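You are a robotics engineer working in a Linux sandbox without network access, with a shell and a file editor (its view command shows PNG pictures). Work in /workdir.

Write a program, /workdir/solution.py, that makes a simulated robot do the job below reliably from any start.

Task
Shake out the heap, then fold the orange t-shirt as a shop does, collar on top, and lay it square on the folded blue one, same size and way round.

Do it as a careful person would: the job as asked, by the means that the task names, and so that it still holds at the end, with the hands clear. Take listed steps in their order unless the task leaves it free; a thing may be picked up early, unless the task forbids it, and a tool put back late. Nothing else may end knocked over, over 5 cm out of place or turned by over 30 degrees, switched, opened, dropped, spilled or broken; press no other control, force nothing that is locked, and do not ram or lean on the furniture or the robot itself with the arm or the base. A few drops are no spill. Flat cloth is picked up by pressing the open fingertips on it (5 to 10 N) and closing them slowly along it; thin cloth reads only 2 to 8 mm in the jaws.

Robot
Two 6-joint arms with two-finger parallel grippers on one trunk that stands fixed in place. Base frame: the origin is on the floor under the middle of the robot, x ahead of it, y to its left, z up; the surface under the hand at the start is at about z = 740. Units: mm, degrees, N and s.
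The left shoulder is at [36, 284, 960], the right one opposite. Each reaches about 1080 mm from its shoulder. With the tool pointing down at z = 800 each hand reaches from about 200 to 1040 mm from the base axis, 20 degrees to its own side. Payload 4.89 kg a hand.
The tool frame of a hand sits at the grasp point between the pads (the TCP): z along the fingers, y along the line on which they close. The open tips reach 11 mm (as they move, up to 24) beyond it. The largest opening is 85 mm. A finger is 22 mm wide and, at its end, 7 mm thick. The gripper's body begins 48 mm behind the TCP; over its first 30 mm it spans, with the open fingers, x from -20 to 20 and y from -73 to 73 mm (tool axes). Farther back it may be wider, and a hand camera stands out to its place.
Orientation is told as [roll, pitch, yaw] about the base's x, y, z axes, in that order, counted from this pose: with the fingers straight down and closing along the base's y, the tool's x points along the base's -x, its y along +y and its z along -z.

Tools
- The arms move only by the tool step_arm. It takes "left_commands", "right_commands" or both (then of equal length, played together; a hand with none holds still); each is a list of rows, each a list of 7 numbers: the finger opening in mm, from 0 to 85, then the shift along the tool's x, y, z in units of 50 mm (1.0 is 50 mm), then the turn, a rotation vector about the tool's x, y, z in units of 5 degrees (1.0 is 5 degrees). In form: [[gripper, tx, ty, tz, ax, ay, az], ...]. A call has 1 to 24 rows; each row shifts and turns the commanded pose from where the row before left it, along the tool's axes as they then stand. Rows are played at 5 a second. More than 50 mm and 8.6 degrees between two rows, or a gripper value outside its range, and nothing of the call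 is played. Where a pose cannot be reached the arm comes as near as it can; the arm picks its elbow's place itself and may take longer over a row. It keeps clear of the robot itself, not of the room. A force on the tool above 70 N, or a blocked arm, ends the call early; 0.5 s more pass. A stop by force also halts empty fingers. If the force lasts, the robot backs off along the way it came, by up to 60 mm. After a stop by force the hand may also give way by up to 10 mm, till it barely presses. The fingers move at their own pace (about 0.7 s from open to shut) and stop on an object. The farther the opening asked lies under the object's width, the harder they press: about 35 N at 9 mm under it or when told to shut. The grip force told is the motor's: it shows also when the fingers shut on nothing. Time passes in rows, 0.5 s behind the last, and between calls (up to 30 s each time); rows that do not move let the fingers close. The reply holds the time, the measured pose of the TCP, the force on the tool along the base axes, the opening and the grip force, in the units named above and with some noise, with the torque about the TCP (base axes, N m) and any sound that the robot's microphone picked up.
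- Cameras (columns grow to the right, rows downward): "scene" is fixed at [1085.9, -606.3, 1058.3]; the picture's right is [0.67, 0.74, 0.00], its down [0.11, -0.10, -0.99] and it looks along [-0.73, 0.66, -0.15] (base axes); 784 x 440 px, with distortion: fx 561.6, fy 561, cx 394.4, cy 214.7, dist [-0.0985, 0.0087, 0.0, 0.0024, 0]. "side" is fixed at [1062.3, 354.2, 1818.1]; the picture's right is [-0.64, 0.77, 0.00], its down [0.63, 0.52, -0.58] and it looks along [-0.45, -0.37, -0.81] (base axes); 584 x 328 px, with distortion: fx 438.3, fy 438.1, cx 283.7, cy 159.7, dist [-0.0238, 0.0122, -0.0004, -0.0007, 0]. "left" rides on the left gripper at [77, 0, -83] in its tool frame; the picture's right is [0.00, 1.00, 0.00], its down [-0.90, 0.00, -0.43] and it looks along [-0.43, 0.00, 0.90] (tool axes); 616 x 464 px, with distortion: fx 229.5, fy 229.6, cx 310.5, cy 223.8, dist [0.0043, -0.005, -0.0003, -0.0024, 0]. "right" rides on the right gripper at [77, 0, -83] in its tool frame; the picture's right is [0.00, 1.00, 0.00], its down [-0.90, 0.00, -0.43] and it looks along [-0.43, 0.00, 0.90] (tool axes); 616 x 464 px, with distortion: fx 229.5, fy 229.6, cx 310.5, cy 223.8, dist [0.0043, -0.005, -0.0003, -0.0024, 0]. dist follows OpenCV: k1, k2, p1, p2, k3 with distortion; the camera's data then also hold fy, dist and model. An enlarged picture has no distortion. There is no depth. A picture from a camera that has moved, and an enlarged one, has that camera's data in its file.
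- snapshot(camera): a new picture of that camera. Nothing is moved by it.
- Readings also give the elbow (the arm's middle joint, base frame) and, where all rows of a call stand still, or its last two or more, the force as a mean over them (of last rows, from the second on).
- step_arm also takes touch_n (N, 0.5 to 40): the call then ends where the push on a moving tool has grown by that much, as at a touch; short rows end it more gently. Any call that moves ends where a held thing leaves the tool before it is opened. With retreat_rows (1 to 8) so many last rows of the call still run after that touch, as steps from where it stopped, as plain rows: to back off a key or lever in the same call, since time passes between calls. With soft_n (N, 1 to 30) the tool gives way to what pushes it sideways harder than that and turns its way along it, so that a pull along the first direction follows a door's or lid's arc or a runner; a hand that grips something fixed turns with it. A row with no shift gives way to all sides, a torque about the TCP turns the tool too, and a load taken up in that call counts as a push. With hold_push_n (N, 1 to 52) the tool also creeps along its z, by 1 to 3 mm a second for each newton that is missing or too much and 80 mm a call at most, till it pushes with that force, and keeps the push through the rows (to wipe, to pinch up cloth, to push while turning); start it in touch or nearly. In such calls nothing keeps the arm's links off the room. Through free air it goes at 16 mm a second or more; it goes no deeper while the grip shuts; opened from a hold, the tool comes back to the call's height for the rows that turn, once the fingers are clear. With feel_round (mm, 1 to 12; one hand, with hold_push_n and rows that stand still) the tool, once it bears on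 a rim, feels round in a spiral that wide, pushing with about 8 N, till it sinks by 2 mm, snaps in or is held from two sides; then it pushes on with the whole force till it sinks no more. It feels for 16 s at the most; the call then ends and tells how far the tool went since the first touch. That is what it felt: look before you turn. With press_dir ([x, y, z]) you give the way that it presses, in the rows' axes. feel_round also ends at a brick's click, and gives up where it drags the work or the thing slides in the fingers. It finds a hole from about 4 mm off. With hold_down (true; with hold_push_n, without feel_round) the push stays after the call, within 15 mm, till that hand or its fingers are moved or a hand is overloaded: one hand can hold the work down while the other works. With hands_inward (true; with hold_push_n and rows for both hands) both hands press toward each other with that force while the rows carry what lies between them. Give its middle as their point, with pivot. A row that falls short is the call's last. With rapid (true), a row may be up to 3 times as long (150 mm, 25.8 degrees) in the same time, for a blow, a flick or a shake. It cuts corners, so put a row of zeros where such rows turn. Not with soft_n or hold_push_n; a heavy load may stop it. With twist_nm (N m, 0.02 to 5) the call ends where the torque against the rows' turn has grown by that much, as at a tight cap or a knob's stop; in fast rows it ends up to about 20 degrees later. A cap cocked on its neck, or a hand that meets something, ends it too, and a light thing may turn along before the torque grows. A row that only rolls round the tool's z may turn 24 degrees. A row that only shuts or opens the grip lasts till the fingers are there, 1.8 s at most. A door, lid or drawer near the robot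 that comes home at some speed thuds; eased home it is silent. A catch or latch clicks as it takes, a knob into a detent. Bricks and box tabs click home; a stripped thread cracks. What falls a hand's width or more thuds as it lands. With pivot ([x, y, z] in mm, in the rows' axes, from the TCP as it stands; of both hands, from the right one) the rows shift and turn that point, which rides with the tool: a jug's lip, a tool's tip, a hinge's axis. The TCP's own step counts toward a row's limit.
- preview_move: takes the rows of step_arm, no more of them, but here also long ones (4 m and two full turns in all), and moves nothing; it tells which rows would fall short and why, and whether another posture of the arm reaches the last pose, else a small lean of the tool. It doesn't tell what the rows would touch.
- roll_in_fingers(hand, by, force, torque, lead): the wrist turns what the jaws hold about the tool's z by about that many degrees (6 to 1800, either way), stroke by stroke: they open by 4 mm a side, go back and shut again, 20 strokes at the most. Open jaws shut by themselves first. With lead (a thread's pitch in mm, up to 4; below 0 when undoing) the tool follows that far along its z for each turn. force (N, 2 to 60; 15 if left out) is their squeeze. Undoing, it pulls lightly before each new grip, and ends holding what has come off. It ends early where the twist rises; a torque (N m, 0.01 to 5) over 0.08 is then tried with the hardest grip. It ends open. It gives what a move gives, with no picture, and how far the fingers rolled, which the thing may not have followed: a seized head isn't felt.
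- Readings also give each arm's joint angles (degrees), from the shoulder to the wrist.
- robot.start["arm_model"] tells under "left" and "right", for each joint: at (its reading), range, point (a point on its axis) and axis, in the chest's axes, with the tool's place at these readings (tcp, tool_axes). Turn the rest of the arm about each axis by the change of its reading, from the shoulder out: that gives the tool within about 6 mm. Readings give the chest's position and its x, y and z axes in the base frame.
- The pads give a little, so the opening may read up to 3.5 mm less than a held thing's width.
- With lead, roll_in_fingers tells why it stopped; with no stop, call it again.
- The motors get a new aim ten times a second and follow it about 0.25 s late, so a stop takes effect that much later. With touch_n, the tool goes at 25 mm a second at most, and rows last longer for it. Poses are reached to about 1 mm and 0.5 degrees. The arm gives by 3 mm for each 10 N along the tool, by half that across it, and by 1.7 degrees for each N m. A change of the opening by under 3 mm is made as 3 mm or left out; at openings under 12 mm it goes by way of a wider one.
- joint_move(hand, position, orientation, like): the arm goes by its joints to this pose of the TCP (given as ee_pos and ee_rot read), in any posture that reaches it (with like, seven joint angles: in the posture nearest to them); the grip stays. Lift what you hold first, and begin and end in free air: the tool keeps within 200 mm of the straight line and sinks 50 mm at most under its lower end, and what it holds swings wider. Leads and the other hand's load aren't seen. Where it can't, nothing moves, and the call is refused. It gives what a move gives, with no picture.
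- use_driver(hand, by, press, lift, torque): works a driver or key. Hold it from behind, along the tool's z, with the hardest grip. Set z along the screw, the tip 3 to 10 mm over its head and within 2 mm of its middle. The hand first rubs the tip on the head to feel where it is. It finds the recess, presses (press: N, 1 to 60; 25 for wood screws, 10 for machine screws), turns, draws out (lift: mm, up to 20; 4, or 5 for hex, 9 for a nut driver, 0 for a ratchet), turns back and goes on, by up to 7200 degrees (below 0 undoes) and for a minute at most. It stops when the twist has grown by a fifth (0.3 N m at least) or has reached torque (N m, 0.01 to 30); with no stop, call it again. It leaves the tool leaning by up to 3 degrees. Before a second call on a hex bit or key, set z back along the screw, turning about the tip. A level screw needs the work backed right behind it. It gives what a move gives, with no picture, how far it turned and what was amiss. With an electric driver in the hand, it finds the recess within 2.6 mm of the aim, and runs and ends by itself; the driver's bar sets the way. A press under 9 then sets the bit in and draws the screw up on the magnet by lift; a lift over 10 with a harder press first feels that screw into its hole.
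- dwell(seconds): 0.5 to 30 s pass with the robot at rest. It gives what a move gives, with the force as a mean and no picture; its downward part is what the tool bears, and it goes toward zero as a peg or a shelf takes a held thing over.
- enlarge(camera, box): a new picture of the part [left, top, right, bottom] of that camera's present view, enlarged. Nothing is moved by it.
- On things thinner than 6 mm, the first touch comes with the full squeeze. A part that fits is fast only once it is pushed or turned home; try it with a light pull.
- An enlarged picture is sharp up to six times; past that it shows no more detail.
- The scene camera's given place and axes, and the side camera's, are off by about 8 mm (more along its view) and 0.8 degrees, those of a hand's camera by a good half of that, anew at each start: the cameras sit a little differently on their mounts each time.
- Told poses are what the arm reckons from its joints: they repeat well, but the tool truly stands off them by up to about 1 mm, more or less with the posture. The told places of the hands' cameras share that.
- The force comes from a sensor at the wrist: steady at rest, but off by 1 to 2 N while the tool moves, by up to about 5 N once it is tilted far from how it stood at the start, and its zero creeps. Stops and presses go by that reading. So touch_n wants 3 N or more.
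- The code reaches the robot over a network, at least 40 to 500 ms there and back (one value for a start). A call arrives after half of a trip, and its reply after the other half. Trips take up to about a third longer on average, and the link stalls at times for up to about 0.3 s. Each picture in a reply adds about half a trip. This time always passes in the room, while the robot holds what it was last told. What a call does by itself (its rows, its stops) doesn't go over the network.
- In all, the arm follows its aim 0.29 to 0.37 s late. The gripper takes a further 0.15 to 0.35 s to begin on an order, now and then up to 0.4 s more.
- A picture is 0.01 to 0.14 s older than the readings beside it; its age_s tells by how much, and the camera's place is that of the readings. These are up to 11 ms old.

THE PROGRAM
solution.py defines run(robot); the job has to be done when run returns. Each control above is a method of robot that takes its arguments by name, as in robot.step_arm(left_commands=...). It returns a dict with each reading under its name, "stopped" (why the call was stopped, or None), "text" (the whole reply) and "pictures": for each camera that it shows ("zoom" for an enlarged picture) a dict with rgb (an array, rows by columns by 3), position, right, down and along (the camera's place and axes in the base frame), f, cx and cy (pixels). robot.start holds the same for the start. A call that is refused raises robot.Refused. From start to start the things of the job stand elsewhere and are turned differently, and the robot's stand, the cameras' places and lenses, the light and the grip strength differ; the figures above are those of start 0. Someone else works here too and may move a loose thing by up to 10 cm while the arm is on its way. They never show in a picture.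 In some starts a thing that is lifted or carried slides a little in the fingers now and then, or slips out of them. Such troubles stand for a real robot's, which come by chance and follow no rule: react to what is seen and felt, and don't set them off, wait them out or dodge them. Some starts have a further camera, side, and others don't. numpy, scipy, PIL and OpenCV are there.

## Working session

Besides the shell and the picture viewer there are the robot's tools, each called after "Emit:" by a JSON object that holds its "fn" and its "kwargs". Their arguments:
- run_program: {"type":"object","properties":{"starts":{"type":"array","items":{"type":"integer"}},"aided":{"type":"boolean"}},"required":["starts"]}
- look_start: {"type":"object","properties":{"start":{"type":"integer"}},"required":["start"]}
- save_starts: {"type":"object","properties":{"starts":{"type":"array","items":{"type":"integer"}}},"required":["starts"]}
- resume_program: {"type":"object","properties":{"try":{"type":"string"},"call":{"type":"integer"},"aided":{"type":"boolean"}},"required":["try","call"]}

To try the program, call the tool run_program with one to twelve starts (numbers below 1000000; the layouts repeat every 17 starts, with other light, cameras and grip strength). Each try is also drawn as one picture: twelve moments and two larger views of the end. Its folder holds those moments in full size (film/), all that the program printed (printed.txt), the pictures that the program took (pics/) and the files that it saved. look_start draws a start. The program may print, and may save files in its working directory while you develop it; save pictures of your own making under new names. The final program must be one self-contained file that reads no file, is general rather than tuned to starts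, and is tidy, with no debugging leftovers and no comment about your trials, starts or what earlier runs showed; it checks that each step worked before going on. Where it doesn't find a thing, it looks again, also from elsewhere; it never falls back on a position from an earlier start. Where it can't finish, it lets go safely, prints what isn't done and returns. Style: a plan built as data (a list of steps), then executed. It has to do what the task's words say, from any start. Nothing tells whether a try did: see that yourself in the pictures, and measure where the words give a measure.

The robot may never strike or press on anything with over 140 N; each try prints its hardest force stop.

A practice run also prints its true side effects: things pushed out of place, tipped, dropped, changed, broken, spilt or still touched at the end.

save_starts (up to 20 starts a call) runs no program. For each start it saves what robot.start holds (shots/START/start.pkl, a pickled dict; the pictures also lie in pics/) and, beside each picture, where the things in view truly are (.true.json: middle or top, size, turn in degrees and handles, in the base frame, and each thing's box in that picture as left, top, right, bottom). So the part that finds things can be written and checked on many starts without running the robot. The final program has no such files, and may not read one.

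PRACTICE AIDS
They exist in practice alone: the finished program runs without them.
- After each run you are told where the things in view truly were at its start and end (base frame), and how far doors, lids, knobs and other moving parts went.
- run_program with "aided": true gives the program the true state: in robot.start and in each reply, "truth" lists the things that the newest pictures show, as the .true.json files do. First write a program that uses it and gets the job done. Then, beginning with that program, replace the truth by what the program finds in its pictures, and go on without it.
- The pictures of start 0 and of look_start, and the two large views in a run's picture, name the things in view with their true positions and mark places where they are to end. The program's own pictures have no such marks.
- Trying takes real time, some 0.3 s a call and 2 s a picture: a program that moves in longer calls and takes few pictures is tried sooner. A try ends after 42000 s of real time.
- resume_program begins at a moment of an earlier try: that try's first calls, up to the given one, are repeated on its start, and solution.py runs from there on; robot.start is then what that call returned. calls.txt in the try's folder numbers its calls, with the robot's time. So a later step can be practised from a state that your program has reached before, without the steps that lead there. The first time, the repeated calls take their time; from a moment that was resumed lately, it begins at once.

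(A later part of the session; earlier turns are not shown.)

```bash
cd /workdir && cat s/d_job.py
```

```text
# ---------------------------------------------------------------- where to work

# In the work frame, whose a runs from the collar to the hem: the outline (a, b) of the spread shirt,
# the places of its cuffs when it is first laid down, and where the left and the right hand pinch it.
FOOTPRINT = np.array([(a, side * b) for side in (1, -1) for a, b in
                      [(208, 0), (208, 80), *((a, 162) for a in range(208, -1, -26)),
                       (-55, 225), (-120, 235), (-170, 180), (-222, 60)]], float)
CUFFS = vec((-170, 228), (-170, -228))
PINCHES = [((180, 145), (-105, 220)), ((195, 63), (195, -63))]
FAR_HEM, FAR_SLEEVE = (180, -145), (-105, -220)


def awkwardness(frame):
    """How hard the arms have to stretch; where the left hand misses the far corner, the right one takes it."""
    def strain(hand, place):
        s = stretch(hand, at(frame.point(*place), 0), tool(0))
        return (s - np.clip(s, 300, 770)) ** 2 / 100

    return ((frame.heading - 45) ** 2 / 10 + sum(strain("left", left) + strain("right", right) for left, right in PINCHES)
            + strain("right", FAR_SLEEVE) + min(strain("left", FAR_HEM), 70 + strain("right", FAR_HEM)))


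def beside(box, places):
    """How far places lie outside a box; below 0 they are inside."""
    return (abs(box.frame.local(places)) - vec(box.long, box.wide) / 2).max(-1)


def crowding(frame):
    """How near the arms come to each other while they lay the shirt out."""
    stations = (abreast(frame.moved(a), z, half, pitches=(0, 0)) for a, z, half in ((-170, 170, 232), (-175, 335, 139)))
    return sum(max(60 - gap({hand: within_reach(hand, *way[:2]) for hand, way in ways.items()}), 0) for ways in stations)


def work_frame(view, free, pile):
    """The frame in which the spread shirt has room (free: a map of that) and both hands reach all of it."""
    options = []
    for origin in view.places[::2, ::2][(free[::2, ::2] > 160) & (view.places[::2, ::2, 0] < 800)]:
        for angle in range(30, 60, 5):
            frame = Frame(origin, angle)
            outline, cuffs = (origin + points @ np.array([frame.ahead, frame.left]) for points in (FOOTPRINT, CUFFS))
            margin = min(view.value(free, outline).min(), beside(pile, np.vstack([outline, cuffs])).min() - 20)
            if margin > 4:
                options.append((max(35 - margin, 0) ** 2 / 15 + awkwardness(frame), frame))
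    if not options:
        raise Missed("the table has no room for the shirt")
    options.sort(key=lambda option: option[0])
    return min(options[:200], key=lambda option: option[0] + crowding(option[1]))[1]


class Job:
    """The robot and what it knows of the scene."""

    def __init__(self, robot):
        self.arms = Arms(robot)
        self.eyes = Eyes(robot, self.arms)
        self.on_table = None  # tells how far places lie within the table's edge
        self.pile = self.pile_top = None  # the blue shirt's box and height
        self.work = self.axis = None  # frames: the work place, and the hem of the spread shirt
        self.top = None  # the a of the collar in the hem's frame
        self.sought = self.seen = None  # where and how to look for the shirt, and its outline if that is up to date
        self.by_the_cuffs = False  # whether the shirt was last laid down by its cuffs
        self.misses = 0

    def expect(self, middle, height=640, z=3):
        self.sought, self.seen = (middle, height, z), None

    def lift_off(self):
        """The whole shirt is about to leave its place, for the work place."""
        self.axis, self.by_the_cuffs = None, False
        self.expect(self.work.origin)

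    def shirt(self):
        if self.seen is None:
            self.seen = self.eyes.outline("orange", *self.sought)
        return self.seen

    def measure_pile(self, middle):
        blue = self.eyes.outline("blue", middle, 440, 50, measure=True)
        box = blue.collar_box()
        if not (blue.whole and blue.area > 0.85 * box.long * box.wide and 0.6 < box.wide / box.long < 0.95):
            raise Missed("the blue shirt does not show as a whole")
        self.pile = Box(box.frame, box.long + 2 * SOFT_EDGE, box.wide + 2 * SOFT_EDGE)
        self.pile_top = blue.view.z + SOFT_EDGE

    def take(self, grips, opening, floor=-1.0):
        """Pinch the shirt if it still lies as it was seen; after a miss, wider and a little harder."""
        if grips is None:
            raise Spoilt("the hands cannot reach the cloth")
        if floor < 20 and any(beside(self.pile, grip.place) < 20 for grip in grips.values()):
            raise Spoilt("the cloth lies on the pile")
        shirt, self.seen = self.seen, None
        opening += 6 * self.misses
        self.arms.hover(grips, opening)
        for hand, grip in grips.items():
            if self.misses < 2 and not shirt.lies_as_in(self.eyes.glance(hand, grip.place, 60, shirt.view.z)):
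                raise Missed("the shirt has been moved")
        self.arms.pinch(grips, opening, floor - self.misses)

    def let_go(self):
        """Trail what a hand still holds out over the work place, and leave both hands open above the table."""
        arms, self.seen = self.arms, None
        hand = min(arms.holding, default=None)
        arms.holding &= {hand}
        arms.move({other: Way(opening=40) for other in SIDE if other != hand}, REST)
        if hand is not None:
            self.lift_off()
            R = tool(self.work.heading - 90 * SIDE[hand])

            def way(a, z, stride=SLOW):
                return {hand: Way(at(self.work.point(a, 30 * SIDE[hand]), z), R, stride=stride)}

            arms.move(arms.lift(430), {other: parked(other) for other in SIDE if other != hand})
            arms.move(way(150, 460, 80), *(way(150, z, FAST) for z in SHAKE))
            arms.move(way(-60, 170), way(-200, 15))
            arms.release({hand: Way(opening=45)})
        arms.move(arms.lift(170))


# ---------------------------------------------------------------- ways of moving cloth

SHAKE = (450, 340, 340, 450, 450, 340, 340, 430)
TAUT = 14.0
PARCEL_HALF = 63.0  # half the distance between the hands on the folded shirt


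def swing(begin, end, heights):
    """Frames with their heights on the way from one frame to another, turning by little each time."""
    turn = wrap(end.heading - begin.heading)
    for share in np.linspace(0, 1, int(abs(turn) // 35) + 2)[1:]:
        yield (Frame(begin.origin + share * (end.origin - begin.origin), begin.heading + share * turn),
               np.interp(share, (0, 1), heights))


def held_line(arms):
    """The frame between the two hands, and half their distance."""
    left, right = (arms.place(hand)[:2] for hand in SIDE)
    return Frame((left + right) / 2, heading(right - left) + 90), length(right - left) / 2


def lay_down(job, frame, half, way, opening):
    """Lay the hanging shirt out along a way of points (a, z), and leave it."""
    job.arms.move(*(abreast(frame.moved(a), z, half) for a, z in way))
    job.arms.release(both(Way(opening=opening)), abreast(frame.moved(way[-1][0]), 65, half + 8))


def fold_over(job, landings, bow, roll, opening):
    """Carry the pinched edge in an arc to its landings (hand: place), and stroke it flat with open fingers.

    If a hand loses the cloth on the way up, the other one lays its part back."""
    arms = job.arms
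    starts = {hand: (arms.place(hand)[:2], arms.wished[hand]) for hand in landings}

    def station(share, beyond=0.0, up=0.0, roll=roll, jaws=None):
        ways = {}
        for hand, (start, R) in starts.items():
            way, turn = landings[hand][:2] - start, math.pi * share
            place = start + way * (1 - math.cos(turn)) / 2 + beyond * unit(way)
            z = bow * length(way) / 2 * math.sin(turn) + share * landings[hand][2] + up
            rolled = math.degrees(math.asin(-R[:2, 2] @ unit(way)))
            leans = [lean(R, -way, (roll - less - rolled) * max(share - 0.3, 0) / 0.7) for less in range(0, 31, 3)]
            S = next((S for S in leans if clears(hand, at(place, z), S, job.on_table)), leans[-1])
            ways[hand] = Way(at(place, z), S, jaws)
        return ways

    try:
        arms.move(*(station(k / 8) for k in range(1, 6)))
    except Slipped:
        arms.move(station(2 / 8), station(1 / 8), station(0, up=5))
        arms.release(station(0, up=5, jaws=30), station(0, up=60))
        raise Missed("the cloth slipped out of the fingers") from None
    try:
        arms.move(*(station(k / 8) for k in range(6, 9)))
    except Slipped:
        arms.move(station(1))
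    stroke = [station(1, beyond, up, roll / 3) for beyond, up in ((15, -2), (42, -3), (42, 60))]
    arms.release(station(1, jaws=opening), *stroke)


def side_places(job, side):
    """Where to pinch one side of the spread shirt: where the sleeve stands out most, and by the hem's corner."""
    shirt = job.shirt()
    a, b = job.axis.local(shirt.view.places[shirt.mask]).T
    upper = a < -200
    sleeve = a[upper & (side * b > (side * b)[upper].max() - 20)].mean()
    hem = a[np.argmax(a + side * b)] - 25
    return {part: job.axis.point(a, side * ((side * shirt.sides(job.axis, a, 10)).max() - inset))
            for part, a, inset in (("sleeve", sleeve, 17), ("hem", hem, 13))}


def side_grips(job, places):
    """Who takes which of the places (hand: part) and with what grips: all at once if that can be, else the first."""
    yaws = {"left": job.axis.heading + 180, "right": job.axis.heading}
    singly = [{hand: next(iter(places))} for hand in ("right", "left")]
    for parts in [{"left": "hem", "right": "sleeve"}] * (len(places) == 2) + singly:
        grips = pinch_grips({hand: Grip(places[part], yaws[hand], 0) for hand, part in parts.items()}, job.on_table)
        if grips:
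            return parts, grips
    raise Spoilt("the hands cannot reach the cloth")


def corner_grips(job):
    """Grips on two corners that lie on the bare table, or None.

    The cuffs are best, where they can be told; else the crisper and the further apart the better."""
    shirt = job.shirt()
    axis = job.axis or (shirt.hem() or [None])[0]

    def merit(corner):
        a, b = axis.local(corner.place) if axis else (0, 0)
        return corner.crispness + 2 * (a < -200 and abs(b) > 0.58 * HEM)

    corners = [(corner.place + 19 * corner.inward, merit(corner)) for corner in shirt.corners()]
    corners = [(p, merit) for p, merit in corners if beside(job.pile, p) > 30 and job.on_table(p) > 10]
    pairs = [(p_merit + q_merit + length(q - p) / 300, p, q) for (p, p_merit), (q, q_merit)
             in itertools.permutations(corners, 2) if length(q - p) > 140 and abs(wrap(heading(q - p) + 80)) <= 90]
    options = (pinch_grips(facing({"left": p, "right": q}), job.on_table)
               for _, p, q in sorted(pairs, key=lambda pair: -pair[0]))
    return next(filter(None, options), None)


def fetch(job):
    """Pinch the shirt with one hand, wherever that is clear of the pile's rim and of the table's edge."""
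    shirt = job.shirt()
    corners = sorted(shirt.corners(), key=lambda corner: -corner.crispness)
    inside = shirt.view.places[::20, ::20][room(shirt.view, shirt.mask)[::20, ::20] > 20]
    for place in [corner.place + 22 * corner.inward for corner in corners] + list(inside):
        if -35 < beside(job.pile, place) < 55 or job.on_table(place) < 25:
            continue
        for hand in sorted(SIDE, key=lambda hand: abs(length(place - SHOULDER[hand][:2]) - 520)):
            grips = pinch_grips({hand: Grip(place, heading(place - SHOULDER[hand][:2]), 0)}, job.on_table)
            if grips:
                job.seen = None
                job.arms.hover(grips, 45)
                job.arms.pinch(grips, 45, job.arms.feel(hand, grips[hand], 45, 140) - 4)
                return
    raise Missed("no hand reaches the shirt")


def parcel_way(frame, z, pitches, roll=0):
    """A station for the hands on the folded shirt, as near to these pitches and this roll as the arms reach.

    Rolling about the shirt's edge does no harm; a change of pitch twists it, and one outward opens its folds."""
    def rolled(angle):
        ways, cost = {}, 0.3 * abs(angle - roll)
        for (hand, side), pitch in zip(SIDE.items(), pitches):
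            options = {change: Way(at(frame.point(0, side * PARCEL_HALF), z),
                                   lean(tool(frame.heading - 90 * side, pitch + change), frame.ahead, angle))
                       for change in range(-20, 31, 2)}
            costs = {change: max(change, -3 * change) + 5 * misreach(hand, way) for change, way in options.items()}
            ways[hand], cost = options[min(costs, key=costs.get)], cost + min(costs.values())
        return cost + 3 * max(38 - gap(ways), 0), ways

    ways = min(map(rolled, range(-30, 46, 5)), key=lambda option: option[0])[1]
    shift = sum(within_reach(hand, way.place, way.R)[0] - way.place for hand, way in ways.items())
    return {hand: way._replace(place=way.place + shift) for hand, way in ways.items()}


def parcel_grips(job, frame, wished):
    pitches = close_abreast(frame, 0, PARCEL_HALF, wished)
    return pinch_grips({hand: Grip(frame.point(0, side * PARCEL_HALF), frame.heading - 90 * side, pitch)
                        for (hand, side), pitch in zip(SIDE.items(), pitches)}, job.on_table)


def follow_pile(job):
    """From where the hands are, see whether the pile has been moved, and take its new place if so."""
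    views = [job.eyes.glance(hand, job.pile.frame.origin, 280, job.pile_top - SOFT_EDGE) for hand in SIDE]
    try:
        box = Outline(views[0], views[0].blue | views[1].blue).box(job.pile.frame.heading)
    except Missed:
        return
    now = job.pile._replace(frame=box.frame)
    if misfit(job, box, 2 * SOFT_EDGE) < 10 and misplacement(now, job.pile) > 15:
        job.pile = now


def misplacement(box, pile):
    """How far the edges of a box lie off those of the pile, at the worst corner."""
    return max(abs(pile.frame.local(box.frame.point(a * box.long / 2, b * box.wide / 2))
                   - vec(a * pile.long, b * pile.wide) / 2).max() for a in (1, -1) for b in (1, -1))


def carry_to_pile(job, edge, to_collar, floor, long):
    """Pinch the folded shirt at its fold (edge), hang it collar down and lay it out over the pile.

    The collar lies ahead of that frame (to_collar 1) or behind it (-1)."""
    arms, end = job.arms, 22 - long / 2
    grips = parcel_grips(job, edge, close_abreast(job.pile.frame.moved(end), job.pile_top, PARCEL_HALF, (6, 16)))
    job.take(grips, 50, floor + 3)
    job.expect(job.pile.frame.origin, 450, job.pile_top + 16)
    pitches = [grips[hand].pitch for hand in SIDE]
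    lifting = [(edge.moved(to_collar * a), floor + z) for a, z in ((40, 110), (130, 210), (140, 240))]
    beyond = job.pile.frame.moved(job.pile.long / 2 + 15)
    crossing = swing(lifting[-1][0], beyond, job.pile_top + vec(235, 210))
    arms.move(*(parcel_way(frame, z, pitches) for frame, z in [*lifting, *crossing]))
    follow_pile(job)

    def station(a, z):
        return parcel_way(job.pile.frame.moved(end + a), job.pile_top + z, pitches, roll=20)

    arms.move(station(170, 170), station(115, 135), station(38, 60), station(0, 15))
    arms.release(both(Way(opening=36)), station(-18, 24), station(-45, 24), station(-45, 100))


# ---------------------------------------------------------------- the steps

def look_round(job):
    """Find the table, the pile, the heap and a place to work."""
    arms, eyes = job.arms, job.eyes
    eyes.survey()
    maps = eyes.maps(0)
    bare = maps[0].places[room(maps[0], mostly(maps, "table")) > 80]
    spot = min(bare, key=lambda place: length(place - SHOULDER["right"][:2] - 520 * along(20)), default=None)
    if spot is None:
        raise Missed("no bare part of the table is in view")
    arms.hover({"right": Grip(spot, 0, 0)}, 30)
    arms.table += arms.feel("right", Grip(spot, 0, 0), 30, 45)
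    arms.take_bearings()

    job.measure_pile(eyes.find("blue", 50))
    maps = eyes.maps(0)
    top = table_top(maps)
    job.on_table = functools.partial(maps[0].value, room(maps[0], top))
    things = morph(~np.any([view.table | view.orange for view in maps], 0), cv2.MORPH_OPEN, 2)
    things &= beside(job.pile, maps[0].places) > 50
    job.work = work_frame(maps[0], room(maps[0], top & ~things), job.pile)
    job.expect(eyes.find("orange", 10), 420)


def shake_out(job):
    """Lift the shirt by two corners, draw it taut, shake it and lay it out so that its hem shows."""
    arms, grips = job.arms, corner_grips(job)
    if grips is None:
        fetch(job)
        job.let_go()
        grips = corner_grips(job)
    job.take(grips, 30)
    job.lift_off()
    line, half = held_line(arms)
    aloft = job.work.moved(60)
    arms.move(abreast(line, 80, half, stride=80), *(abreast(*way, half, stride=80) for way in swing(line, aloft, (80, 400))))
    arms.move(abreast(aloft, 400, 240, stride=10), touch_n=3.5)
    half = held_line(arms)[1] - 10
    arms.move(*(abreast(aloft, z, half, stride=FAST) for z in SHAKE))
    job.by_the_cuffs = half > 0.58 * HEM
    way = [(110, 330), (-70, 120), (-170, 12)] if job.by_the_cuffs else [(-230, 430), (90, 100), (200, 6)]
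    lay_down(job, job.work, half, way, 45)
    if job.shirt().hem() is None:
        raise Spoilt("the hem does not show yet")


def lies_flat(shirt):
    """Whether the shirt shows its full width from the hem to the shoulders, and the dip of its neck."""
    if shirt.hem() is None:
        return False
    axis = shirt.hem()[0]
    top = shirt.extent(axis)[0]
    if not LENGTH - 40 < -top < LENGTH + 20:
        return False
    body, arms, shoulders = (abs(vec(*(shirt.sides(axis, a) for a in stations)))
                             for stations in ((-25, -100, -170), (top + 110, top + 160), (top + 55,)))
    return (abs(body - HEM / 2).max() < 15 and arms.min() > HEM / 2 - 15 and shoulders.min() > 0.36 * HEM
            and shirt.extent(axis, 0, 10)[0] > top + 7)


def spread(job):
    """Lift the shirt by the corners of its hem and draw it out flat over the work place."""
    hem = job.shirt().hem()
    if hem is None:
        raise Spoilt("the hem does not show")
    edge = hem[0].moved(-12, angle=180 * (abs(hem[0].heading) > 100))
    places = {hand: edge.point(0, side * (hem[1] / 2 - 18)) for hand, side in SIDE.items()}
    job.take(pinch_grips(facing(places), job.on_table), 28)
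    a, z = (-175, 335) if job.by_the_cuffs and abs(wrap(edge.heading - job.work.heading)) < 30 else (-220, 430)
    job.lift_off()
    job.arms.move(*(abreast(*way, HEM / 2 - 20) for way in swing(edge, job.work.moved(a), (60, z))))
    lay_down(job, job.work, HEM / 2 - 20, [(90, 100), (200, 4)], 30)
    if not lies_flat(job.shirt()):
        raise Spoilt("the shirt does not lie flat")
    hem = job.shirt().hem()[0]
    job.axis = Frame(hem.origin, heading(hem.origin - job.shirt().neck(hem)))
    job.top = job.shirt().extent(job.axis)[0]


def lay_face_down(job):
    """If the print shows, turn the shirt over like a page and spread it again."""
    if job.shirt().print_area < 1200:
        return
    places = side_places(job, 1)
    job.take(pinch_grips(facing({"left": places["hem"], "right": places["sleeve"]}), job.on_table), 28)
    job.lift_off()
    line, half = held_line(job.arms)
    across = job.work.moved(job.work.local(line.origin)[0], angle=-90)
    lay_down(job, across, half, [(-100, 200), (-150, 440), (70, 130), (170, 8)], 30)
    raise Spoilt("the shirt lay face up and has been turned over")


def fold_side(job, side):
    """Fold one side in with its sleeve; what stays outside is pinched again."""
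    def fold_line(a):
        """How far out the fold belongs. The hem's end is made narrower, as it will spread under the rest."""
        width = job.pile.wide + np.interp(a, (-300, -20), (-9, -18))
        return width / 2 if side < 0 else job.shirt().sides(job.axis, a, 20)[0] + width + 3

    def outside(place):
        a, b = job.axis.local(place)
        return side * b - fold_line(a)

    def landing(part, place):
        on_top = 20 + 4 * side if part == "sleeve" else 14
        return at(place - side * (2 * outside(place) - 15 + 5 * side) * job.axis.left, on_top)

    landings = {part: landing(part, place) for part, place in side_places(job, side).items()}
    for rounds_left in (3, 2, 1, 0):
        shirt = job.shirt()
        if abs(shirt.extent(job.axis) - (job.top, 15)).max() > 28:
            raise Spoilt("the shirt has shifted")
        places = {part: place for part, place in side_places(job, side).items() if outside(place) > 14}
        if not places or not rounds_left:
            break
        parts, grips = side_grips(job, places)
        if len(places) > len(parts):
            landings["hem"] += at(TAUT * job.axis.ahead, 0)
        job.take(grips, 28)
        fold_over(job, {hand: landings.pop(part, landing(part, places[part])) for hand, part in parts.items()},
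                  bow=0.9, roll=30, opening=22)
    worst = max(abs((side * shirt.sides(job.axis, a)).max() - fold_line(a)) for a in range(-25, -350, -40))
    if worst > 23:
        raise Spoilt(f"the fold lies {worst:.0f} mm off")


def misfit(job, box, slack=0.0):
    return max(abs(box.long + slack - job.pile.long), abs(box.wide + slack - job.pile.wide))


def fold_hem(job):
    """Fold the hem up to the shoulders."""
    shirt = job.shirt()
    strip, long, _ = shirt.box(job.axis.heading)
    if abs(long + job.top - 15) > 30:
        raise Spoilt("the shirt does not lie as a strip")
    fold = job.pile.long - 5 - long / 2
    end = np.mean([shirt.extent(strip, side * PARCEL_HALF, 10)[1] for side in SIDE.values()]) - 12
    grips = parcel_grips(job, strip.moved(end), (14, 14))
    job.take(grips, 34, 0.0)
    job.expect(strip.point(fold - job.pile.long / 2), 480, 12)
    fold_over(job, {hand: at(grip.place + (2 * (fold - end) + 38) * strip.ahead, 28) for hand, grip in grips.items()},
              bow=0.85, roll=20, opening=24)
    box = job.shirt().box(strip.heading)
    if misfit(job, box, 8) > 22 or job.shirt().area < 0.82 * box.long * box.wide:
        raise Spoilt(f"the folded shirt measures {box.long:.0f} by {box.wide:.0f} mm")


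def stack(job):
    """Turn the folded shirt over onto the pile."""
    shirt = job.shirt()
    job.measure_pile(job.pile.frame.origin)
    box = shirt.box(job.axis.heading)
    carry_to_pile(job, box.frame.moved(shirt.extent(box.frame, 0, 75)[1] - 13), -1, 0.0, box.long)


def square_up(job):
    """See that the shirt lies square on the pile, collar on top; lay it again where it lies off."""
    for rounds_left in (2, 1, 0):
        shirt = job.shirt()
        box = shirt.box(job.pile.frame.heading)
        off = misplacement(box, job.pile)
        bared = shirt.view.blue & ~morph(shirt.mask, cv2.MORPH_DILATE, 30) & (beside(job.pile, shirt.view.places) < 100)
        if misfit(job, box) > 24 or shirt.print_area < 1200 or shirt.area < 0.8 * box.long * box.wide:
            raise Spoilt(f"the shirt lies untidy on the pile, {box.long:.0f} by {box.wide:.0f} mm")
        if off < 22 and bared.sum() < 500:
            print(f"The shirt lies on the pile: {box.long:.0f} by {box.wide:.0f} mm, its edges within {off:.0f} mm.")
            return
        edge = box.frame.moved(shirt.extent(box.frame, 0, 75)[0] + 13)
        if off < 22 or not rounds_left or max(beside(job.pile, edge.point(0, b)) for b in (-70, 70)) > 0:
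            raise Spoilt("the shirt lies off the pile")
        carry_to_pile(job, edge, 1, job.pile_top, box.long - 12)


# A step that misses is tried again; after three misses, or if it spoils the shirt, the job goes back.
Step = namedtuple("Step", "name action arguments back_to")
PLAN = [
    Step("look round", look_round, (), "look round"),
    Step("shake out the heap", shake_out, (), "shake out the heap"),
    Step("spread the shirt", spread, (), "shake out the heap"),
    Step("lay it face down", lay_face_down, (), "spread the shirt"),
    Step("fold in the far side", fold_side, (-1,), "spread the shirt"),
    Step("fold in the near side", fold_side, (1,), "shake out the heap"),
    Step("fold up the hem", fold_hem, (), "shake out the heap"),
    Step("lay it on the pile", stack, (), "shake out the heap"),
    Step("square it up", square_up, (), "shake out the heap"),
]
MOST_SETBACKS = 16


def run(robot):
    job, names = Job(robot), [step.name for step in PLAN]
    troubles = (Missed, Spoilt, robot.Refused)
    index = setbacks = 0
    while index < len(PLAN) and setbacks <= MOST_SETBACKS:
        step = PLAN[index]
        try:
            step.action(job, *step.arguments)
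            index, job.misses = index + 1, 0
        except troubles as trouble:
            print(f"{step.name}: {trouble}")
            setbacks, job.misses = setbacks + 1, job.misses + 1
            if job.misses == 3 or not isinstance(trouble, Missed):
                index, job.misses = names.index(step.back_to), 0
            for _ in range(3):
                with contextlib.suppress(*troubles):
                    job.let_go()
                    break
    with contextlib.suppress(*troubles):
        job.arms.release(both(Way(opening=OPEN)), job.arms.lift(170), {hand: parked(hand) for hand in SIDE})
    if index < len(PLAN):
        print("Not done: " + ", ".join(names[index:]))
```

```bash
cd /workdir && cat s/b_vision.py && cat s/z_debug.py s/x2.py
```

```text
# ---------------------------------------------------------------- pictures

def camera_axes(picture):
    return np.array([picture["right"], picture["down"], picture["along"]], float).T


def lens_of(picture):
    K = np.array([[picture["f"], 0, picture["cx"]], [0, picture.get("fy", picture["f"]), picture["cy"]], [0, 0, 1.0]])
    return K, np.zeros(5) if picture.get("dist") is None else np.array(picture["dist"], float)


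def corrected(picture, error, table=0.0):
    """The picture with its camera put right by a mount error (shift, turn), its height counted from the table."""
    axes = camera_axes(picture)
    right, down, ahead = (axes @ turned(error[3:])).T
    position = vec(*picture["position"]) + axes @ error[:3] - table * UP
    return dict(picture, position=position, right=right, down=down, along=ahead)


def pixels(picture, points):
    K, (k1, k2, p1, p2, k3) = lens_of(picture)
    q = (points - picture["position"]) @ camera_axes(picture)
    x, y = (np.clip(q[..., i] / np.maximum(q[..., 2], 1e-3), -3, 3) for i in (0, 1))
    r2 = x * x + y * y
    radial = 1 + k1 * r2 + k2 * r2 ** 2 + k3 * r2 ** 3
    u = K[0, 0] * (x * radial + 2 * p1 * x * y + p2 * (r2 + 2 * x * x)) + K[0, 2]
    v = K[1, 1] * (y * radial + p1 * (r2 + 2 * y * y) + 2 * p2 * x * y) + K[1, 2]
    return np.where(r2 < 3.2, u, -1e4).astype("f4"), v.astype("f4")


def mount_errors(shots):
    """How each hand's camera sits off its told place, from the points that pictures (hand, picture) share."""
    sift = cv2.SIFT_create(1500, contrastThreshold=0.015, enable_precise_upscale=True)
    found = []
    for _, picture in shots:
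        keys, looks = sift.detectAndCompute(cv2.cvtColor(picture["rgb"], cv2.COLOR_RGB2GRAY), None)
        xy = cv2.undistortPoints(np.array([[key.pt] for key in keys]), *lens_of(picture))[:, 0]
        found.append((np.c_[xy, np.ones(len(xy))], looks))
    pairs = []
    for i, j in itertools.combinations(range(len(shots)), 2):
        nearest = cv2.BFMatcher().knnMatch(found[i][1], found[j][1], k=2)
        good = [first for first, second in nearest if first.distance < 0.8 * second.distance]
        pairs.append((i, j, found[i][0][[m.queryIdx for m in good]], found[j][0][[m.trainIdx for m in good]]))

    def by_hand(errors):
        return dict(zip(SIDE, errors.reshape(2, 6)))

    def meetings(errors):
        """For each pair of rays: their miss in pixels, how far off and how high they meet, that height in pixels."""
        pictures = [corrected(picture, by_hand(errors)[hand]) for hand, picture in shots]
        rows = []
        for i, j, a, b in pairs:
            p, q = pictures[i], pictures[j]
            a, b, base = a @ camera_axes(p).T, b @ camera_axes(q).T, q["position"] - p["position"]
            normal = np.cross(a, b)
            size = np.maximum(np.linalg.norm(normal, axis=1), 1e-5)
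            s, t = ((np.cross(base, ray) * normal).sum(1) / size ** 2 for ray in (b, a))
            scale = p["f"] / np.maximum(abs(s + t) / 2, 1)
            z = p["position"][2] + s * a[:, 2]
            rows.append(np.c_[normal @ base / size * scale, np.minimum(s, t), z, z * scale * size / (a * a).sum(1)])
        return np.vstack(rows).T

    def residuals(errors, true, floor):
        miss, _, _, off_floor = meetings(errors)
        return np.r_[miss[true] / 0.8, off_floor[floor] / 1.6, errors / usual]

    errors, usual = np.zeros(12), np.tile([4, 4, 4, 0.45, 0.45, 0.45], 2)
    for gate in (8.0, 3.0, 1.5):
        miss, far, z, off_floor = meetings(errors)
        true = (abs(miss) < gate) & (far > 200) & (z > -150)
        floor = true & (abs(off_floor) < gate) & (z < 100)
        errors = least_squares(residuals, errors, loss="soft_l1", x_scale=usual, args=(true, floor)).x
    return by_hand(errors)


def morph(mask, operation, radius):
    disc = cv2.getStructuringElement(cv2.MORPH_ELLIPSE, (2 * int(radius) + 1,) * 2)
    return cv2.morphologyEx(mask.astype("u1"), operation, disc) > 0


def largest(mask):
    """The largest patch of a mask, with its holes filled."""
    rings = cv2.findContours(mask.astype("u1"), cv2.RETR_EXTERNAL, cv2.CHAIN_APPROX_NONE)[0]
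    patch = np.zeros(mask.shape, "u1")
    if rings:
        cv2.drawContours(patch, [max(rings, key=cv2.contourArea)], 0, 1, -1)
    return patch > 0


class TopView:
    """A picture redrawn as a map of the level z around a middle, with its colours sorted."""

    def __init__(self, picture, middle, half, z, cell=1.0):
        self.picture, self.corner, self.z, self.cell = picture, middle - half, z, cell
        steps = np.arange(0, 2 * half, cell)
        self.places = self.corner + np.stack(np.meshgrid(steps, steps), -1)
        rgb, self.seen = self.redrawn(picture, z)
        tone = np.log(cv2.GaussianBlur(rgb, (0, 0), 0.8) + 8)
        red, blue = tone[..., 0] - tone[..., 1], tone[..., 2] - tone[..., 1]
        self.orange = self.seen & (red > 0.3) & (red + blue > -0.13)
        self.blue = self.seen & (blue > 0.14) & (red < -0.08)
        self.table = self.seen & (red + blue < -0.18) & (red < -0.04)

    def redrawn(self, picture, z):
        u, v = pixels(picture, np.dstack([self.places, np.full(self.places.shape[:2], z)]))
        rows, columns = picture["rgb"].shape[:2]
        seen = (u > 0) & (u < columns - 1) & (v > 0) & (v < picture.get("clear_rows", rows) - 1)
        return cv2.remap(picture["rgb"], u, v, cv2.INTER_LINEAR).astype("f4"), seen

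    def value(self, field, places):
        cells = np.rint((places - self.corner) / self.cell).astype(int).clip(0, len(field) - 1)
        return field[cells[..., 1], cells[..., 0]]

    def heights(self, other, levels):
        """For each cell, the level at which the grain of this picture and of another one agree best."""
        def blur(field, size):
            return cv2.GaussianBlur(field, (0, 0), size / self.cell)

        def grain(picture, z):
            grey = np.log(self.redrawn(picture, z)[0] + 8).sum(2)
            return blur(grey, 1) - blur(grey, 5)

        def agreement(a, b):
            return blur(a * b, 7) / np.sqrt(blur(a * a, 7) * blur(b * b, 7) + 1e-12)

        return levels[np.argmax([agreement(grain(self.picture, z), grain(other, z)) for z in levels], 0)]


def mostly(views, colour):
    return sum(getattr(view, colour) * 2 - view.seen for view in views) > 0


def table_top(views):
    top = largest(morph(mostly(views, "table"), cv2.MORPH_OPEN, 2)).astype("u1")
    if not top.any():
        raise Missed("the table is not in view")
    return cv2.fillConvexPoly(top, cv2.convexHull(cv2.findNonZero(top)), 1) > 0


def room(view, mask):
    """For each cell, how far it lies within the mask."""
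    return view.cell * cv2.distanceTransform(np.pad(mask, 1).astype("u1"), cv2.DIST_L2, 5)[1:-1, 1:-1]


Corner = namedtuple("Corner", "place inward angle crispness index")
Box = namedtuple("Box", "frame long wide")


class Outline:
    """The outline of the largest patch of one colour in a top view; a print on the cloth belongs to it."""

    def __init__(self, view, colour):
        colour = morph(colour, cv2.MORPH_OPEN, 2)
        self.view = view
        self.mask = largest(colour | morph(largest(colour), cv2.MORPH_CLOSE, 14) & ~view.table)
        self.area = self.mask.sum() * view.cell ** 2
        if self.area < 5000:
            raise Missed("the cloth is not in view")
        self.print_area = (self.mask & ~morph(colour, cv2.MORPH_DILATE, 2)).sum() * view.cell ** 2
        self.whole = not (self.mask & morph(~np.pad(view.seen[1:-1, 1:-1], 1), cv2.MORPH_DILATE, 3)).any()
        cells = cv2.findContours(self.mask.astype("u1"), cv2.RETR_EXTERNAL, cv2.CHAIN_APPROX_NONE)[0][0][::-1, 0]
        ring = view.corner + view.cell * (cells + np.roll(cells, 1, 0) + np.roll(cells, -1, 0)) / 3
        run = np.r_[0, np.linalg.norm(np.diff(ring, axis=0), axis=1).cumsum()]
        self.ring = np.stack([np.interp(np.arange(run[-1]), run, xy) for xy in ring.T], 1)  # anticlockwise, each mm
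        self.middle = (self.ring.min(0) + self.ring.max(0)) / 2

    def extent(self, frame, near=0.0, within=np.inf):
        """From where to where the cloth reaches along the frame's a, within so much of b = near."""
        a, b = frame.local(self.ring).T
        a = a[abs(b - near) <= within]
        if not len(a):
            raise Spoilt("the cloth does not lie where it should")
        return vec(a.min(), a.max())

    def sides(self, frame, a, within=8.0):
        """The b of the cloth's right and left edge at this a."""
        return self.extent(frame.moved(angle=90), -a, within)

    def corners(self):
        """The outline's corners. Those of the garment are crisp; where it is only bent over they are round."""
        def opening(span):
            back, on = (unit(np.roll(self.ring, k, 0) - self.ring) for k in (span, -span))
            angle = np.degrees(np.arctan2(on[:, 0] * back[:, 1] - on[:, 1] * back[:, 0], (on * back).sum(1))) % 360
            return angle, unit(back + on)

        (close, _), (wide, inward) = opening(7), opening(24)
        both = close + wide
        peaks = (wide < 135) & (both <= np.min([np.roll(both, k) for k in range(-20, 21)], 0))
        crisp = np.clip((150 - close) / 45, 0, 1) * np.clip((close - wide - 70) / -45, 0, 1)
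        return [Corner(self.ring[i], inward[i], wide[i], crisp[i], i) for i in np.flatnonzero(peaks)]

    def hem(self):
        """A frame in the middle of the hem, heading away from the shirt, and the hem's length; or None.

        The hem is a straight edge of its length between two corners."""
        best, least = None, np.inf
        for p, q in itertools.permutations(self.corners(), 2):
            span = length(q.place - p.place)
            frame = Frame((p.place + q.place) / 2, heading(q.place - p.place) - 90)
            edge = np.roll(self.ring, -p.index, 0)[:(q.index - p.index) % len(self.ring)]
            bow = abs(frame.local(edge)[:, 0]).max()
            doubt = abs(span - HEM) / 30 + bow / 15 + (abs(p.angle - 90) + abs(q.angle - 90)) / 60
            if HEM - 40 < span < HEM + 18 and bow < 22 and len(edge) < 1.15 * span and doubt < least:
                best, least = (frame, span), doubt
        return best

    def neck(self, axis):
        """The middle between the two points of the collar, at the far end of a hem's frame."""
        a, b = axis.local(self.ring).T
        return np.mean([self.ring[np.argmin(a + 1000 * (abs(side * b - 65) > 45))] for side in (1, -1)], 0)

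    def box(self, near=None):
        """The tightest box, headed near a heading or else along its longer sides."""
        middle, size, angle = cv2.minAreaRect(self.ring.astype("f4"))
        quarter = int(size[1] > size[0]) if near is None else round(wrap(near - angle) / 90)
        return Box(Frame(middle, angle + 90 * quarter), size[quarter % 2], size[1 - quarter % 2])

    def collar_box(self):
        """The box of a folded shirt, headed to the collar: neck and shoulders leave that end less full."""
        frame, long, wide = self.box()
        a = frame.local(self.view.places[self.mask])[:, 0]
        fuller_ahead = (a > long / 2 - 22).sum() > (a < 22 - long / 2).sum()
        return Box(frame.moved(angle=180 * fuller_ahead), long, wide)

    def lies_as_in(self, view):
        """Whether a later view of a part of the shirt shows its edges in the same places."""
        before = self.view.value(self.mask, view.places)
        gone = morph(before, cv2.MORPH_ERODE, 10) & view.table
        come = ~morph(before, cv2.MORPH_DILATE, 10) & view.orange
        return (gone | come).sum() * view.cell ** 2 < 250

import pickle, time, traceback
_T0 = time.time(); _LOOKS = []; _GL = []
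def note(*a):
    open('log.txt', 'a').write(' '.join(str(x) for x in a) + '\n')
def _truth(r, name='orange'):
    for t in r.get('truth') or []:
        if t['name'].startswith(name): return t
_play = Arms.play
def play(self, points, **o):
    try:
        return _play(self, points, **o)
    finally:
        r = self.reading
        s = f"  {r['time_s']:.0f}s w{time.time()-_T0:.0f} n{len(points)-1} {(r.get('stopped') or '')[:70]}"
        for h in SIDE:
            s += f" |{h[0]} {self.pose(h)[0].round().astype(int).tolist()} {np.round(r[h+'_ee_rot']).astype(int).tolist()} F{np.round(r[h+'_wrist_force']).astype(int).tolist()} w{r[h+'_grip_width']}"
        note(s)
Arms.play = play
_outline = Eyes.outline
def outline(self, colour, *a, **k):
    o = _outline(self, colour, *a, **k)
    p = o.view.picture
    _LOOKS.append(dict(p, position=p['position'] + 740 * UP, colour=colour, z=o.view.z)); pickle.dump(_LOOKS, open('looks.pkl', 'wb'))
    b = o.collar_box(); t = _truth(self.arms.reading, 'orange' if colour == 'orange' else 'folded blue')
    note(f"LOOK {len(_LOOKS)-1} {colour} z {o.view.z:.1f} area {o.area:.0f} print {o.print_area:.0f} whole {o.whole} box {b.frame.origin.round(1)} {b.frame.heading:.1f} {b.long:.0f}x{b.wide:.0f}",
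         t and {k: t[k] for k in ('centre', 'yaw', 'corners', 'own_corners', 'neck', 'lies_open', 'top_z') if k in t})
    return o
Eyes.outline = outline
_lies = Outline.lies_as_in
def lies_as_in(self, view):
    before = self.view.value(self.mask, view.places)
    note('   glance', (morph(before, cv2.MORPH_ERODE, 10) & view.table).sum(), (~morph(before, cv2.MORPH_DILATE, 10) & view.orange).sum(), 'seen', view.seen.mean().round(2))
    return _lies(self, view)
Outline.lies_as_in = lies_as_in
def _wrap(step):
    def action(job, *a):
        note('STEP', step.name)
        try:
            step.action(job, *a)
        except Exception as e:
            note('  TROUBLE', type(e).__name__, e); raise
        if step.action is look_round:
            note('  table', job.arms.table, 'work', job.work.origin, job.work.heading, 'pile', job.pile.frame.origin, job.pile.frame.heading, job.pile[1:], job.pile_top)
            pickle.dump([(h, job.arms.robot.start['pictures'][h]) for h in SIDE] + job.eyes.shots, open('survey.pkl', 'wb'))
        if step.action is fold_side or step.action is spread:
            note('  extent', job.shirt().extent(job.axis).round(), [job.shirt().sides(job.axis, a).round().tolist() for a in (-25, -100, -200, -300, -360)])
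    return step._replace(action=action)
PLAN = [_wrap(s) for s in PLAN]
MOST_SETBACKS = 1
KEYS = {15: [917.1, -901.0, 1114.8], 32: [769.6, 444.3, 1114.0], 13: [1083.9, -685.7, 1086.7], 30: [1186.4, -521.6, 1153.3], 4: [1372.6, -86.6, 1103.3], 21: [157.8, -577.9, 1205.4]}
import os
_places, _grips, _run, _fold = side_places, side_grips, run, fold_over
#       order, hem shift, sleeve shift (a, b)
VAR = {15: ('sleeve', 14, (0, 0)), 32: ('hem', 0, (0, 0)), 13: ('sleeve', 28, (0, 0)), 30: ('hem', -20, (-15, 0)), 4: ('sleeve', 14, (15, -20)), 21: None}
V = None
def side_places(job, side):
    p = _places(job, side)
    return dict(reversed(p.items())) if V and V[0] == 'hem' else p
def side_grips(job, places):
    if V and job.axis.local(next(iter(places.values())))[1] < 0:
        places = dict([next(iter(places.items()))])
    parts, grips = _grips(job, places); job.parts = parts; note('   parts', parts, {h: (job.axis.local(g.place).round(), round(g.yaw), g.pitch) for h, g in grips.items()})
    return parts, grips
def fold_over(job, landings, **k):
    if V and len(landings) == 1:
        for h in landings:
            a, b = (V[1], 0) if job.parts[h] == 'hem' else V[2]
            landings[h] = landings[h] + at(a * job.axis.ahead + b * job.axis.left, 0)
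    _fold(job, landings, **k)
TAUT = 0
MOST_SETBACKS = 0
def run(robot):
    global V
    key = min(KEYS, key=lambda s: length(vec(*KEYS[s]) - robot.start['pictures']['scene']['position'])); V = VAR[key]
    note('KEY', key, V, os.getcwd(), os.path.exists('/workdir/runs'))
    _run(robot)
```

```bash
cd /workdir && ls runs/ | tail -20; ls runs/015_start15; wc -l runs/015_start15/log.txt; tail -60 runs/015_start15/log.txt | cut -c1-260
```

```text
011_start21
011_start22
011_start25
011_start28
011_start30
011_start32
012_start1
012_start13
012_start15
012_start4
012_start5
012_start8
013_start5
014_start5
015_start13
015_start15
015_start21
015_start30
015_start32
015_start4
calls.txt
film
film.png
log.txt
looks.pkl
pics
printed.txt
solution.py
survey.pkl
76 runs/015_start15/log.txt
  24s w78 n9  |l [614, -284, 150] [0, -1, -47] F[0, 0, 0] w30.0 |r [756, -439, 151] [0, 0, 133] F[0, 0, 0] w30.4
   glance 0 0 seen 1.0
   glance 0 0 seen 1.0
  32s w280 n7  |l [614, -286, 3] [0, 0, -48] F[0, -1, 7] w4.0 |r [758, -439, 3] [0, 0, 133] F[0, 2, 9] w3.6
  34s w333 n7  |l [670, -213, 400] [-1, -16, -45] F[0, -1, -1] w3.6 |r [817, -363, 400] [0, 0, 135] F[0, 0, -1] w3.2
  40s w469 n14 stopped in row 14 (left hand): the force on the tool changed by as muc |l [585, -128, 400] [0, 0, -45] F[2, -2, 0] w3.6 |r [902, -447, 399] [-7, 8, 135] F[-2, 3, 0] w3.2
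  43s w551 n8  |l [590, -135, 429] [0, -1, -45] F[1, 0, -1] w3.6 |r [896, -438, 430] [-9, 9, 134] F[0, 2, 0] w3.2
  46s w628 n13  |l [426, -298, 12] [0, 0, -45] F[1, 0, 1] w3.6 |r [735, -601, 12] [0, 0, 135] F[-1, 2, 0] w3.2
  49s w660 n3  |l [420, -293, 66] [0, 0, -45] F[0, 0, -1] w45.6 |r [740, -607, 64] [0, 0, 135] F[0, 0, 0] w45.2
  52s w666 n9  |l [419, 601, 419] [0, 0, 0] F[0, 0, 0] w85.2 |r [689, -330, 533] [0, -1, 8] F[0, 0, 0] w85.2
LOOK 2 orange z 3.0 area 94683 print 85 whole True box [ 658.  -361.9] -47.5 448x287 {'centre': [616.0, -383.0, 747.0], 'corners': [[413.0, -286.0, 752.0], [718.0, -613.0, 746.0], [855.0, -376.0, 742.0], [644.0, -148.0, 749.0]], 'own_corners': [[644.0, -148.0,
STEP spread the shirt
  56s w675 n9  |l [645, -169, 149] [0, 0, -47] F[0, 0, 0] w28.0 |r [832, -367, 149] [0, 0, 133] F[0, 0, 0] w27.6
   glance 0 0 seen 1.0
   glance 0 0 seen 1.0
  64s w817 n7  |l [647, -171, 2] [0, 0, -47] F[-1, 0, 5] w6.0 |r [830, -369, 2] [0, 0, 132] F[-1, 1, 7] w3.2
  67s w886 n9  |l [479, -355, 336] [-3, -10, -45] F[0, 0, 0] w3.2 |r [676, -551, 336] [0, 0, 135] F[0, 1, -1] w3.2
  70s w949 n12  |l [743, -90, 4] [0, 0, -45] F[0, -1, 1] w3.2 |r [941, -287, 3] [0, 0, 135] F[-1, 0, 0] w3.2
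  73s w981 n3  |l [737, -85, 65] [0, 0, -45] F[0, 0, -1] w30.4 |r [946, -294, 64] [0, 0, 135] F[0, 0, 0] w30.0
  75s w986 n8  |l [421, 601, 419] [0, 0, 0] F[0, 0, 0] w84.8 |r [689, -332, 535] [0, 0, 8] F[0, 0, 1] w85.2
LOOK 3 orange z 3.0 area 140008 print 14 whole True box [ 704.2 -329.2] -45.8 472x430 {'centre': [697.0, -332.0, 744.0], 'corners': [[466.0, -235.0, 755.0], [714.0, -554.0, 750.0], [965.0, -290.0, 745.0], [739.0, -67.0, 742.0]], 'own_corners': [[739.0, -67.0, 
  extent [-425.    7.] [[-161.0, 158.0], [-160.0, 161.0], [-156.0, 163.0], [-235.0, 238.0], [-180.0, 189.0]]
STEP lay it face down
STEP fold in the far side
   parts {'right': 'sleeve'} {'right': (array([-300., -218.]), 46, 0)}
  77s w992 n6  |l [421, 601, 419] [0, 0, 0] F[0, 0, 0] w84.8 |r [797, -545, 151] [0, 0, 46] F[0, 0, 0] w27.6
   glance 0 0 seen 1.0
  82s w1070 n7  |l [420, 601, 419] [0, 0, 0] F[0, 0, 0] w84.8 |r [798, -544, 3] [0, 0, 46] F[-2, 1, 9] w3.2
  84s w1105 n6  |l [420, 601, 419] [0, 0, 0] F[0, 0, 0] w84.8 |r [680, -431, 108] [-14, 0, 46] F[0, 1, 0] w2.8
  85s w1125 n3  |l [420, 601, 419] [0, 0, 0] F[0, 1, 0] w84.8 |r [627, -381, 16] [-30, 0, 46] F[0, 2, 0] w2.8
  88s w1156 n7  |l [421, 601, 419] [0, 0, 0] F[0, 0, 0] w84.8 |r [598, -352, 76] [-10, 0, 46] F[0, 0, 0] w22.0
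  90s w1160 n5  |l [420, 600, 420] [0, 0, 0] F[0, 1, 0] w84.8 |r [689, -331, 533] [0, 0, 8] F[0, 0, 0] w85.2
LOOK 4 orange z 3.0 area 116281 print 8 whole True box [ 676.2 -286.7] -143.8 437x338 {'centre': [681.0, -317.0, 745.0], 'corners': [[467.0, -231.0, 749.0], [589.0, -522.0, 742.0], [946.0, -307.0, 742.0], [739.0, -67.0, 743.0]], 'own_corners': [[739.0, -67.0, 
   parts {'right': 'hem'} {'right': (array([ -46., -139.]), 46, 0)}
  92s w1167 n6  |l [420, 600, 420] [0, 0, 0] F[0, 0, 0] w84.8 |r [917, -305, 150] [0, 0, 46] F[0, 0, 0] w27.6
   glance 0 0 seen 1.0
  99s w1295 n7  |l [420, 600, 420] [0, 0, 0] F[0, 0, 0] w84.8 |r [916, -306, 2] [0, 0, 46] F[-1, 1, 6] w3.6
  101s w1323 n5  |l [420, 600, 420] [0, 0, 0] F[0, 0, 0] w84.8 |r [885, -243, 51] [-13, 5, 46] F[-1, 0, 0] w3.6
  102s w1345 n3  |l [420, 600, 420] [0, 0, 0] F[0, 1, 0] w84.8 |r [871, -214, 15] [-29, 10, 44] F[0, 2, 0] w3.6
  105s w1379 n7  |l [420, 600, 420] [0, 0, 0] F[0, 0, 0] w84.8 |r [853, -177, 74] [-10, 3, 46] F[0, 1, 0] w21.6
  106s w1386 n6  |l [420, 600, 421] [0, 0, 0] F[0, 0, 0] w84.8 |r [687, -332, 533] [0, -1, 8] F[0, 1, 0] w84.8
LOOK 5 orange z 3.0 area 112964 print 6 whole True box [ 655.8 -270.1] -131.4 444x336 {'centre': [683.0, -307.0, 745.0], 'corners': [[469.0, -288.0, 746.0], [640.0, -528.0, 748.0], [920.0, -215.0, 747.0], [730.0, -57.0, 742.0]], 'own_corners': [[730.0, -57.0, 
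  extent [-416.   28.] [[-83.0, 169.0], [-89.0, 167.0], [-94.0, 163.0], [-98.0, 238.0], [-97.0, 185.0]]
STEP fold in the near side
   parts {'left': 'hem', 'right': 'sleeve'} {'left': (array([-23., 157.]), 226, 0), 'right': (array([-296.,  221.]), 46, 0)}
  109s w1392 n8  |l [721, -83, 148] [0, 0, -133] F[0, 0, 0] w28.4 |r [483, -240, 149] [0, 0, 46] F[0, 0, 0] w28.0
   glance 0 0 seen 1.0
   glance 0 0 seen 1.0
  117s w1517 n7  |l [720, -85, 2] [0, 0, -134] F[0, 0, 5] w2.8 |r [485, -238, 3] [0, 0, 46] F[1, -1, 11] w2.0
  119s w1555 n9  |l [422, 601, 420] [0, 0, 0] F[0, 0, 1] w85.2 |r [690, -331, 533] [0, 0, 8] F[0, 0, 0] w85.2
  122s w1562 n4  |l [422, 601, 420] [0, 0, 0] F[0, 0, 0] w85.2 |r [591, -156, 599] [0, -3, 26] F[0, 1, 0] w85.2
LOOK 6 orange z 3.0 area 69491 print 0 whole True box [ 627.4 -113.7] -110.4 432x212 {'centre': [626.0, -120.0, 756.0], 'corners': [[473.0, -251.0, 742.0], [600.0, -325.0, 748.0], [800.0, 43.0, 754.0], [599.0, 104.0, 747.0]], 'own_corners': [[610.0, 105.0, 745
  129s w1591 n24  |l [613, 217, 395] [8, 4, 0] F[0, 0, 0] w85.2 |r [631, -287, 137] [9, -5, 26] F[1, 0, 0] w85.2
  130s w1595 n4  |l [687, 69, 367] [13, 6, 1] F[0, 0, 0] w85.2 |r [647, -338, 129] [14, -5, 26] F[1, 0, -1] w85.2
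  134s w1603 n12  |l [807, -169, 14] [3, -15, 4] F[0, 1, 0] w85.2 |r [671, -420, 24] [30, -7, 24] F[0, -1, 0] w85.2
  138s w1610 n7  |l [826, -207, 74] [-9, -17, 2] F[0, 0, 0] w21.6 |r [686, -460, 84] [10, -5, 26] F[1, 0, 0] w22.4
  TROUBLE Spoilt the shirt has shifted
  140s w1614 n2  |l [826, -207, 74] [-9, -17, 2] F[0, 0, 0] w40.8 |r [685, -460, 84] [10, -5, 26] F[0, -1, 0] w40.4
  142s w1617 n1  |l [826, -207, 170] [-11, -19, 3] F[0, 0, 0] w40.8 |r [685, -460, 169] [10, -5, 26] F[1, 0, 0] w40.4
  146s w1625 n9  |l [422, 601, 420] [0, 0, 0] F[0, 0, 0] w85.2 |r [422, -601, 421] [0, 0, 0] F[0, 0, 0] w85.2
```

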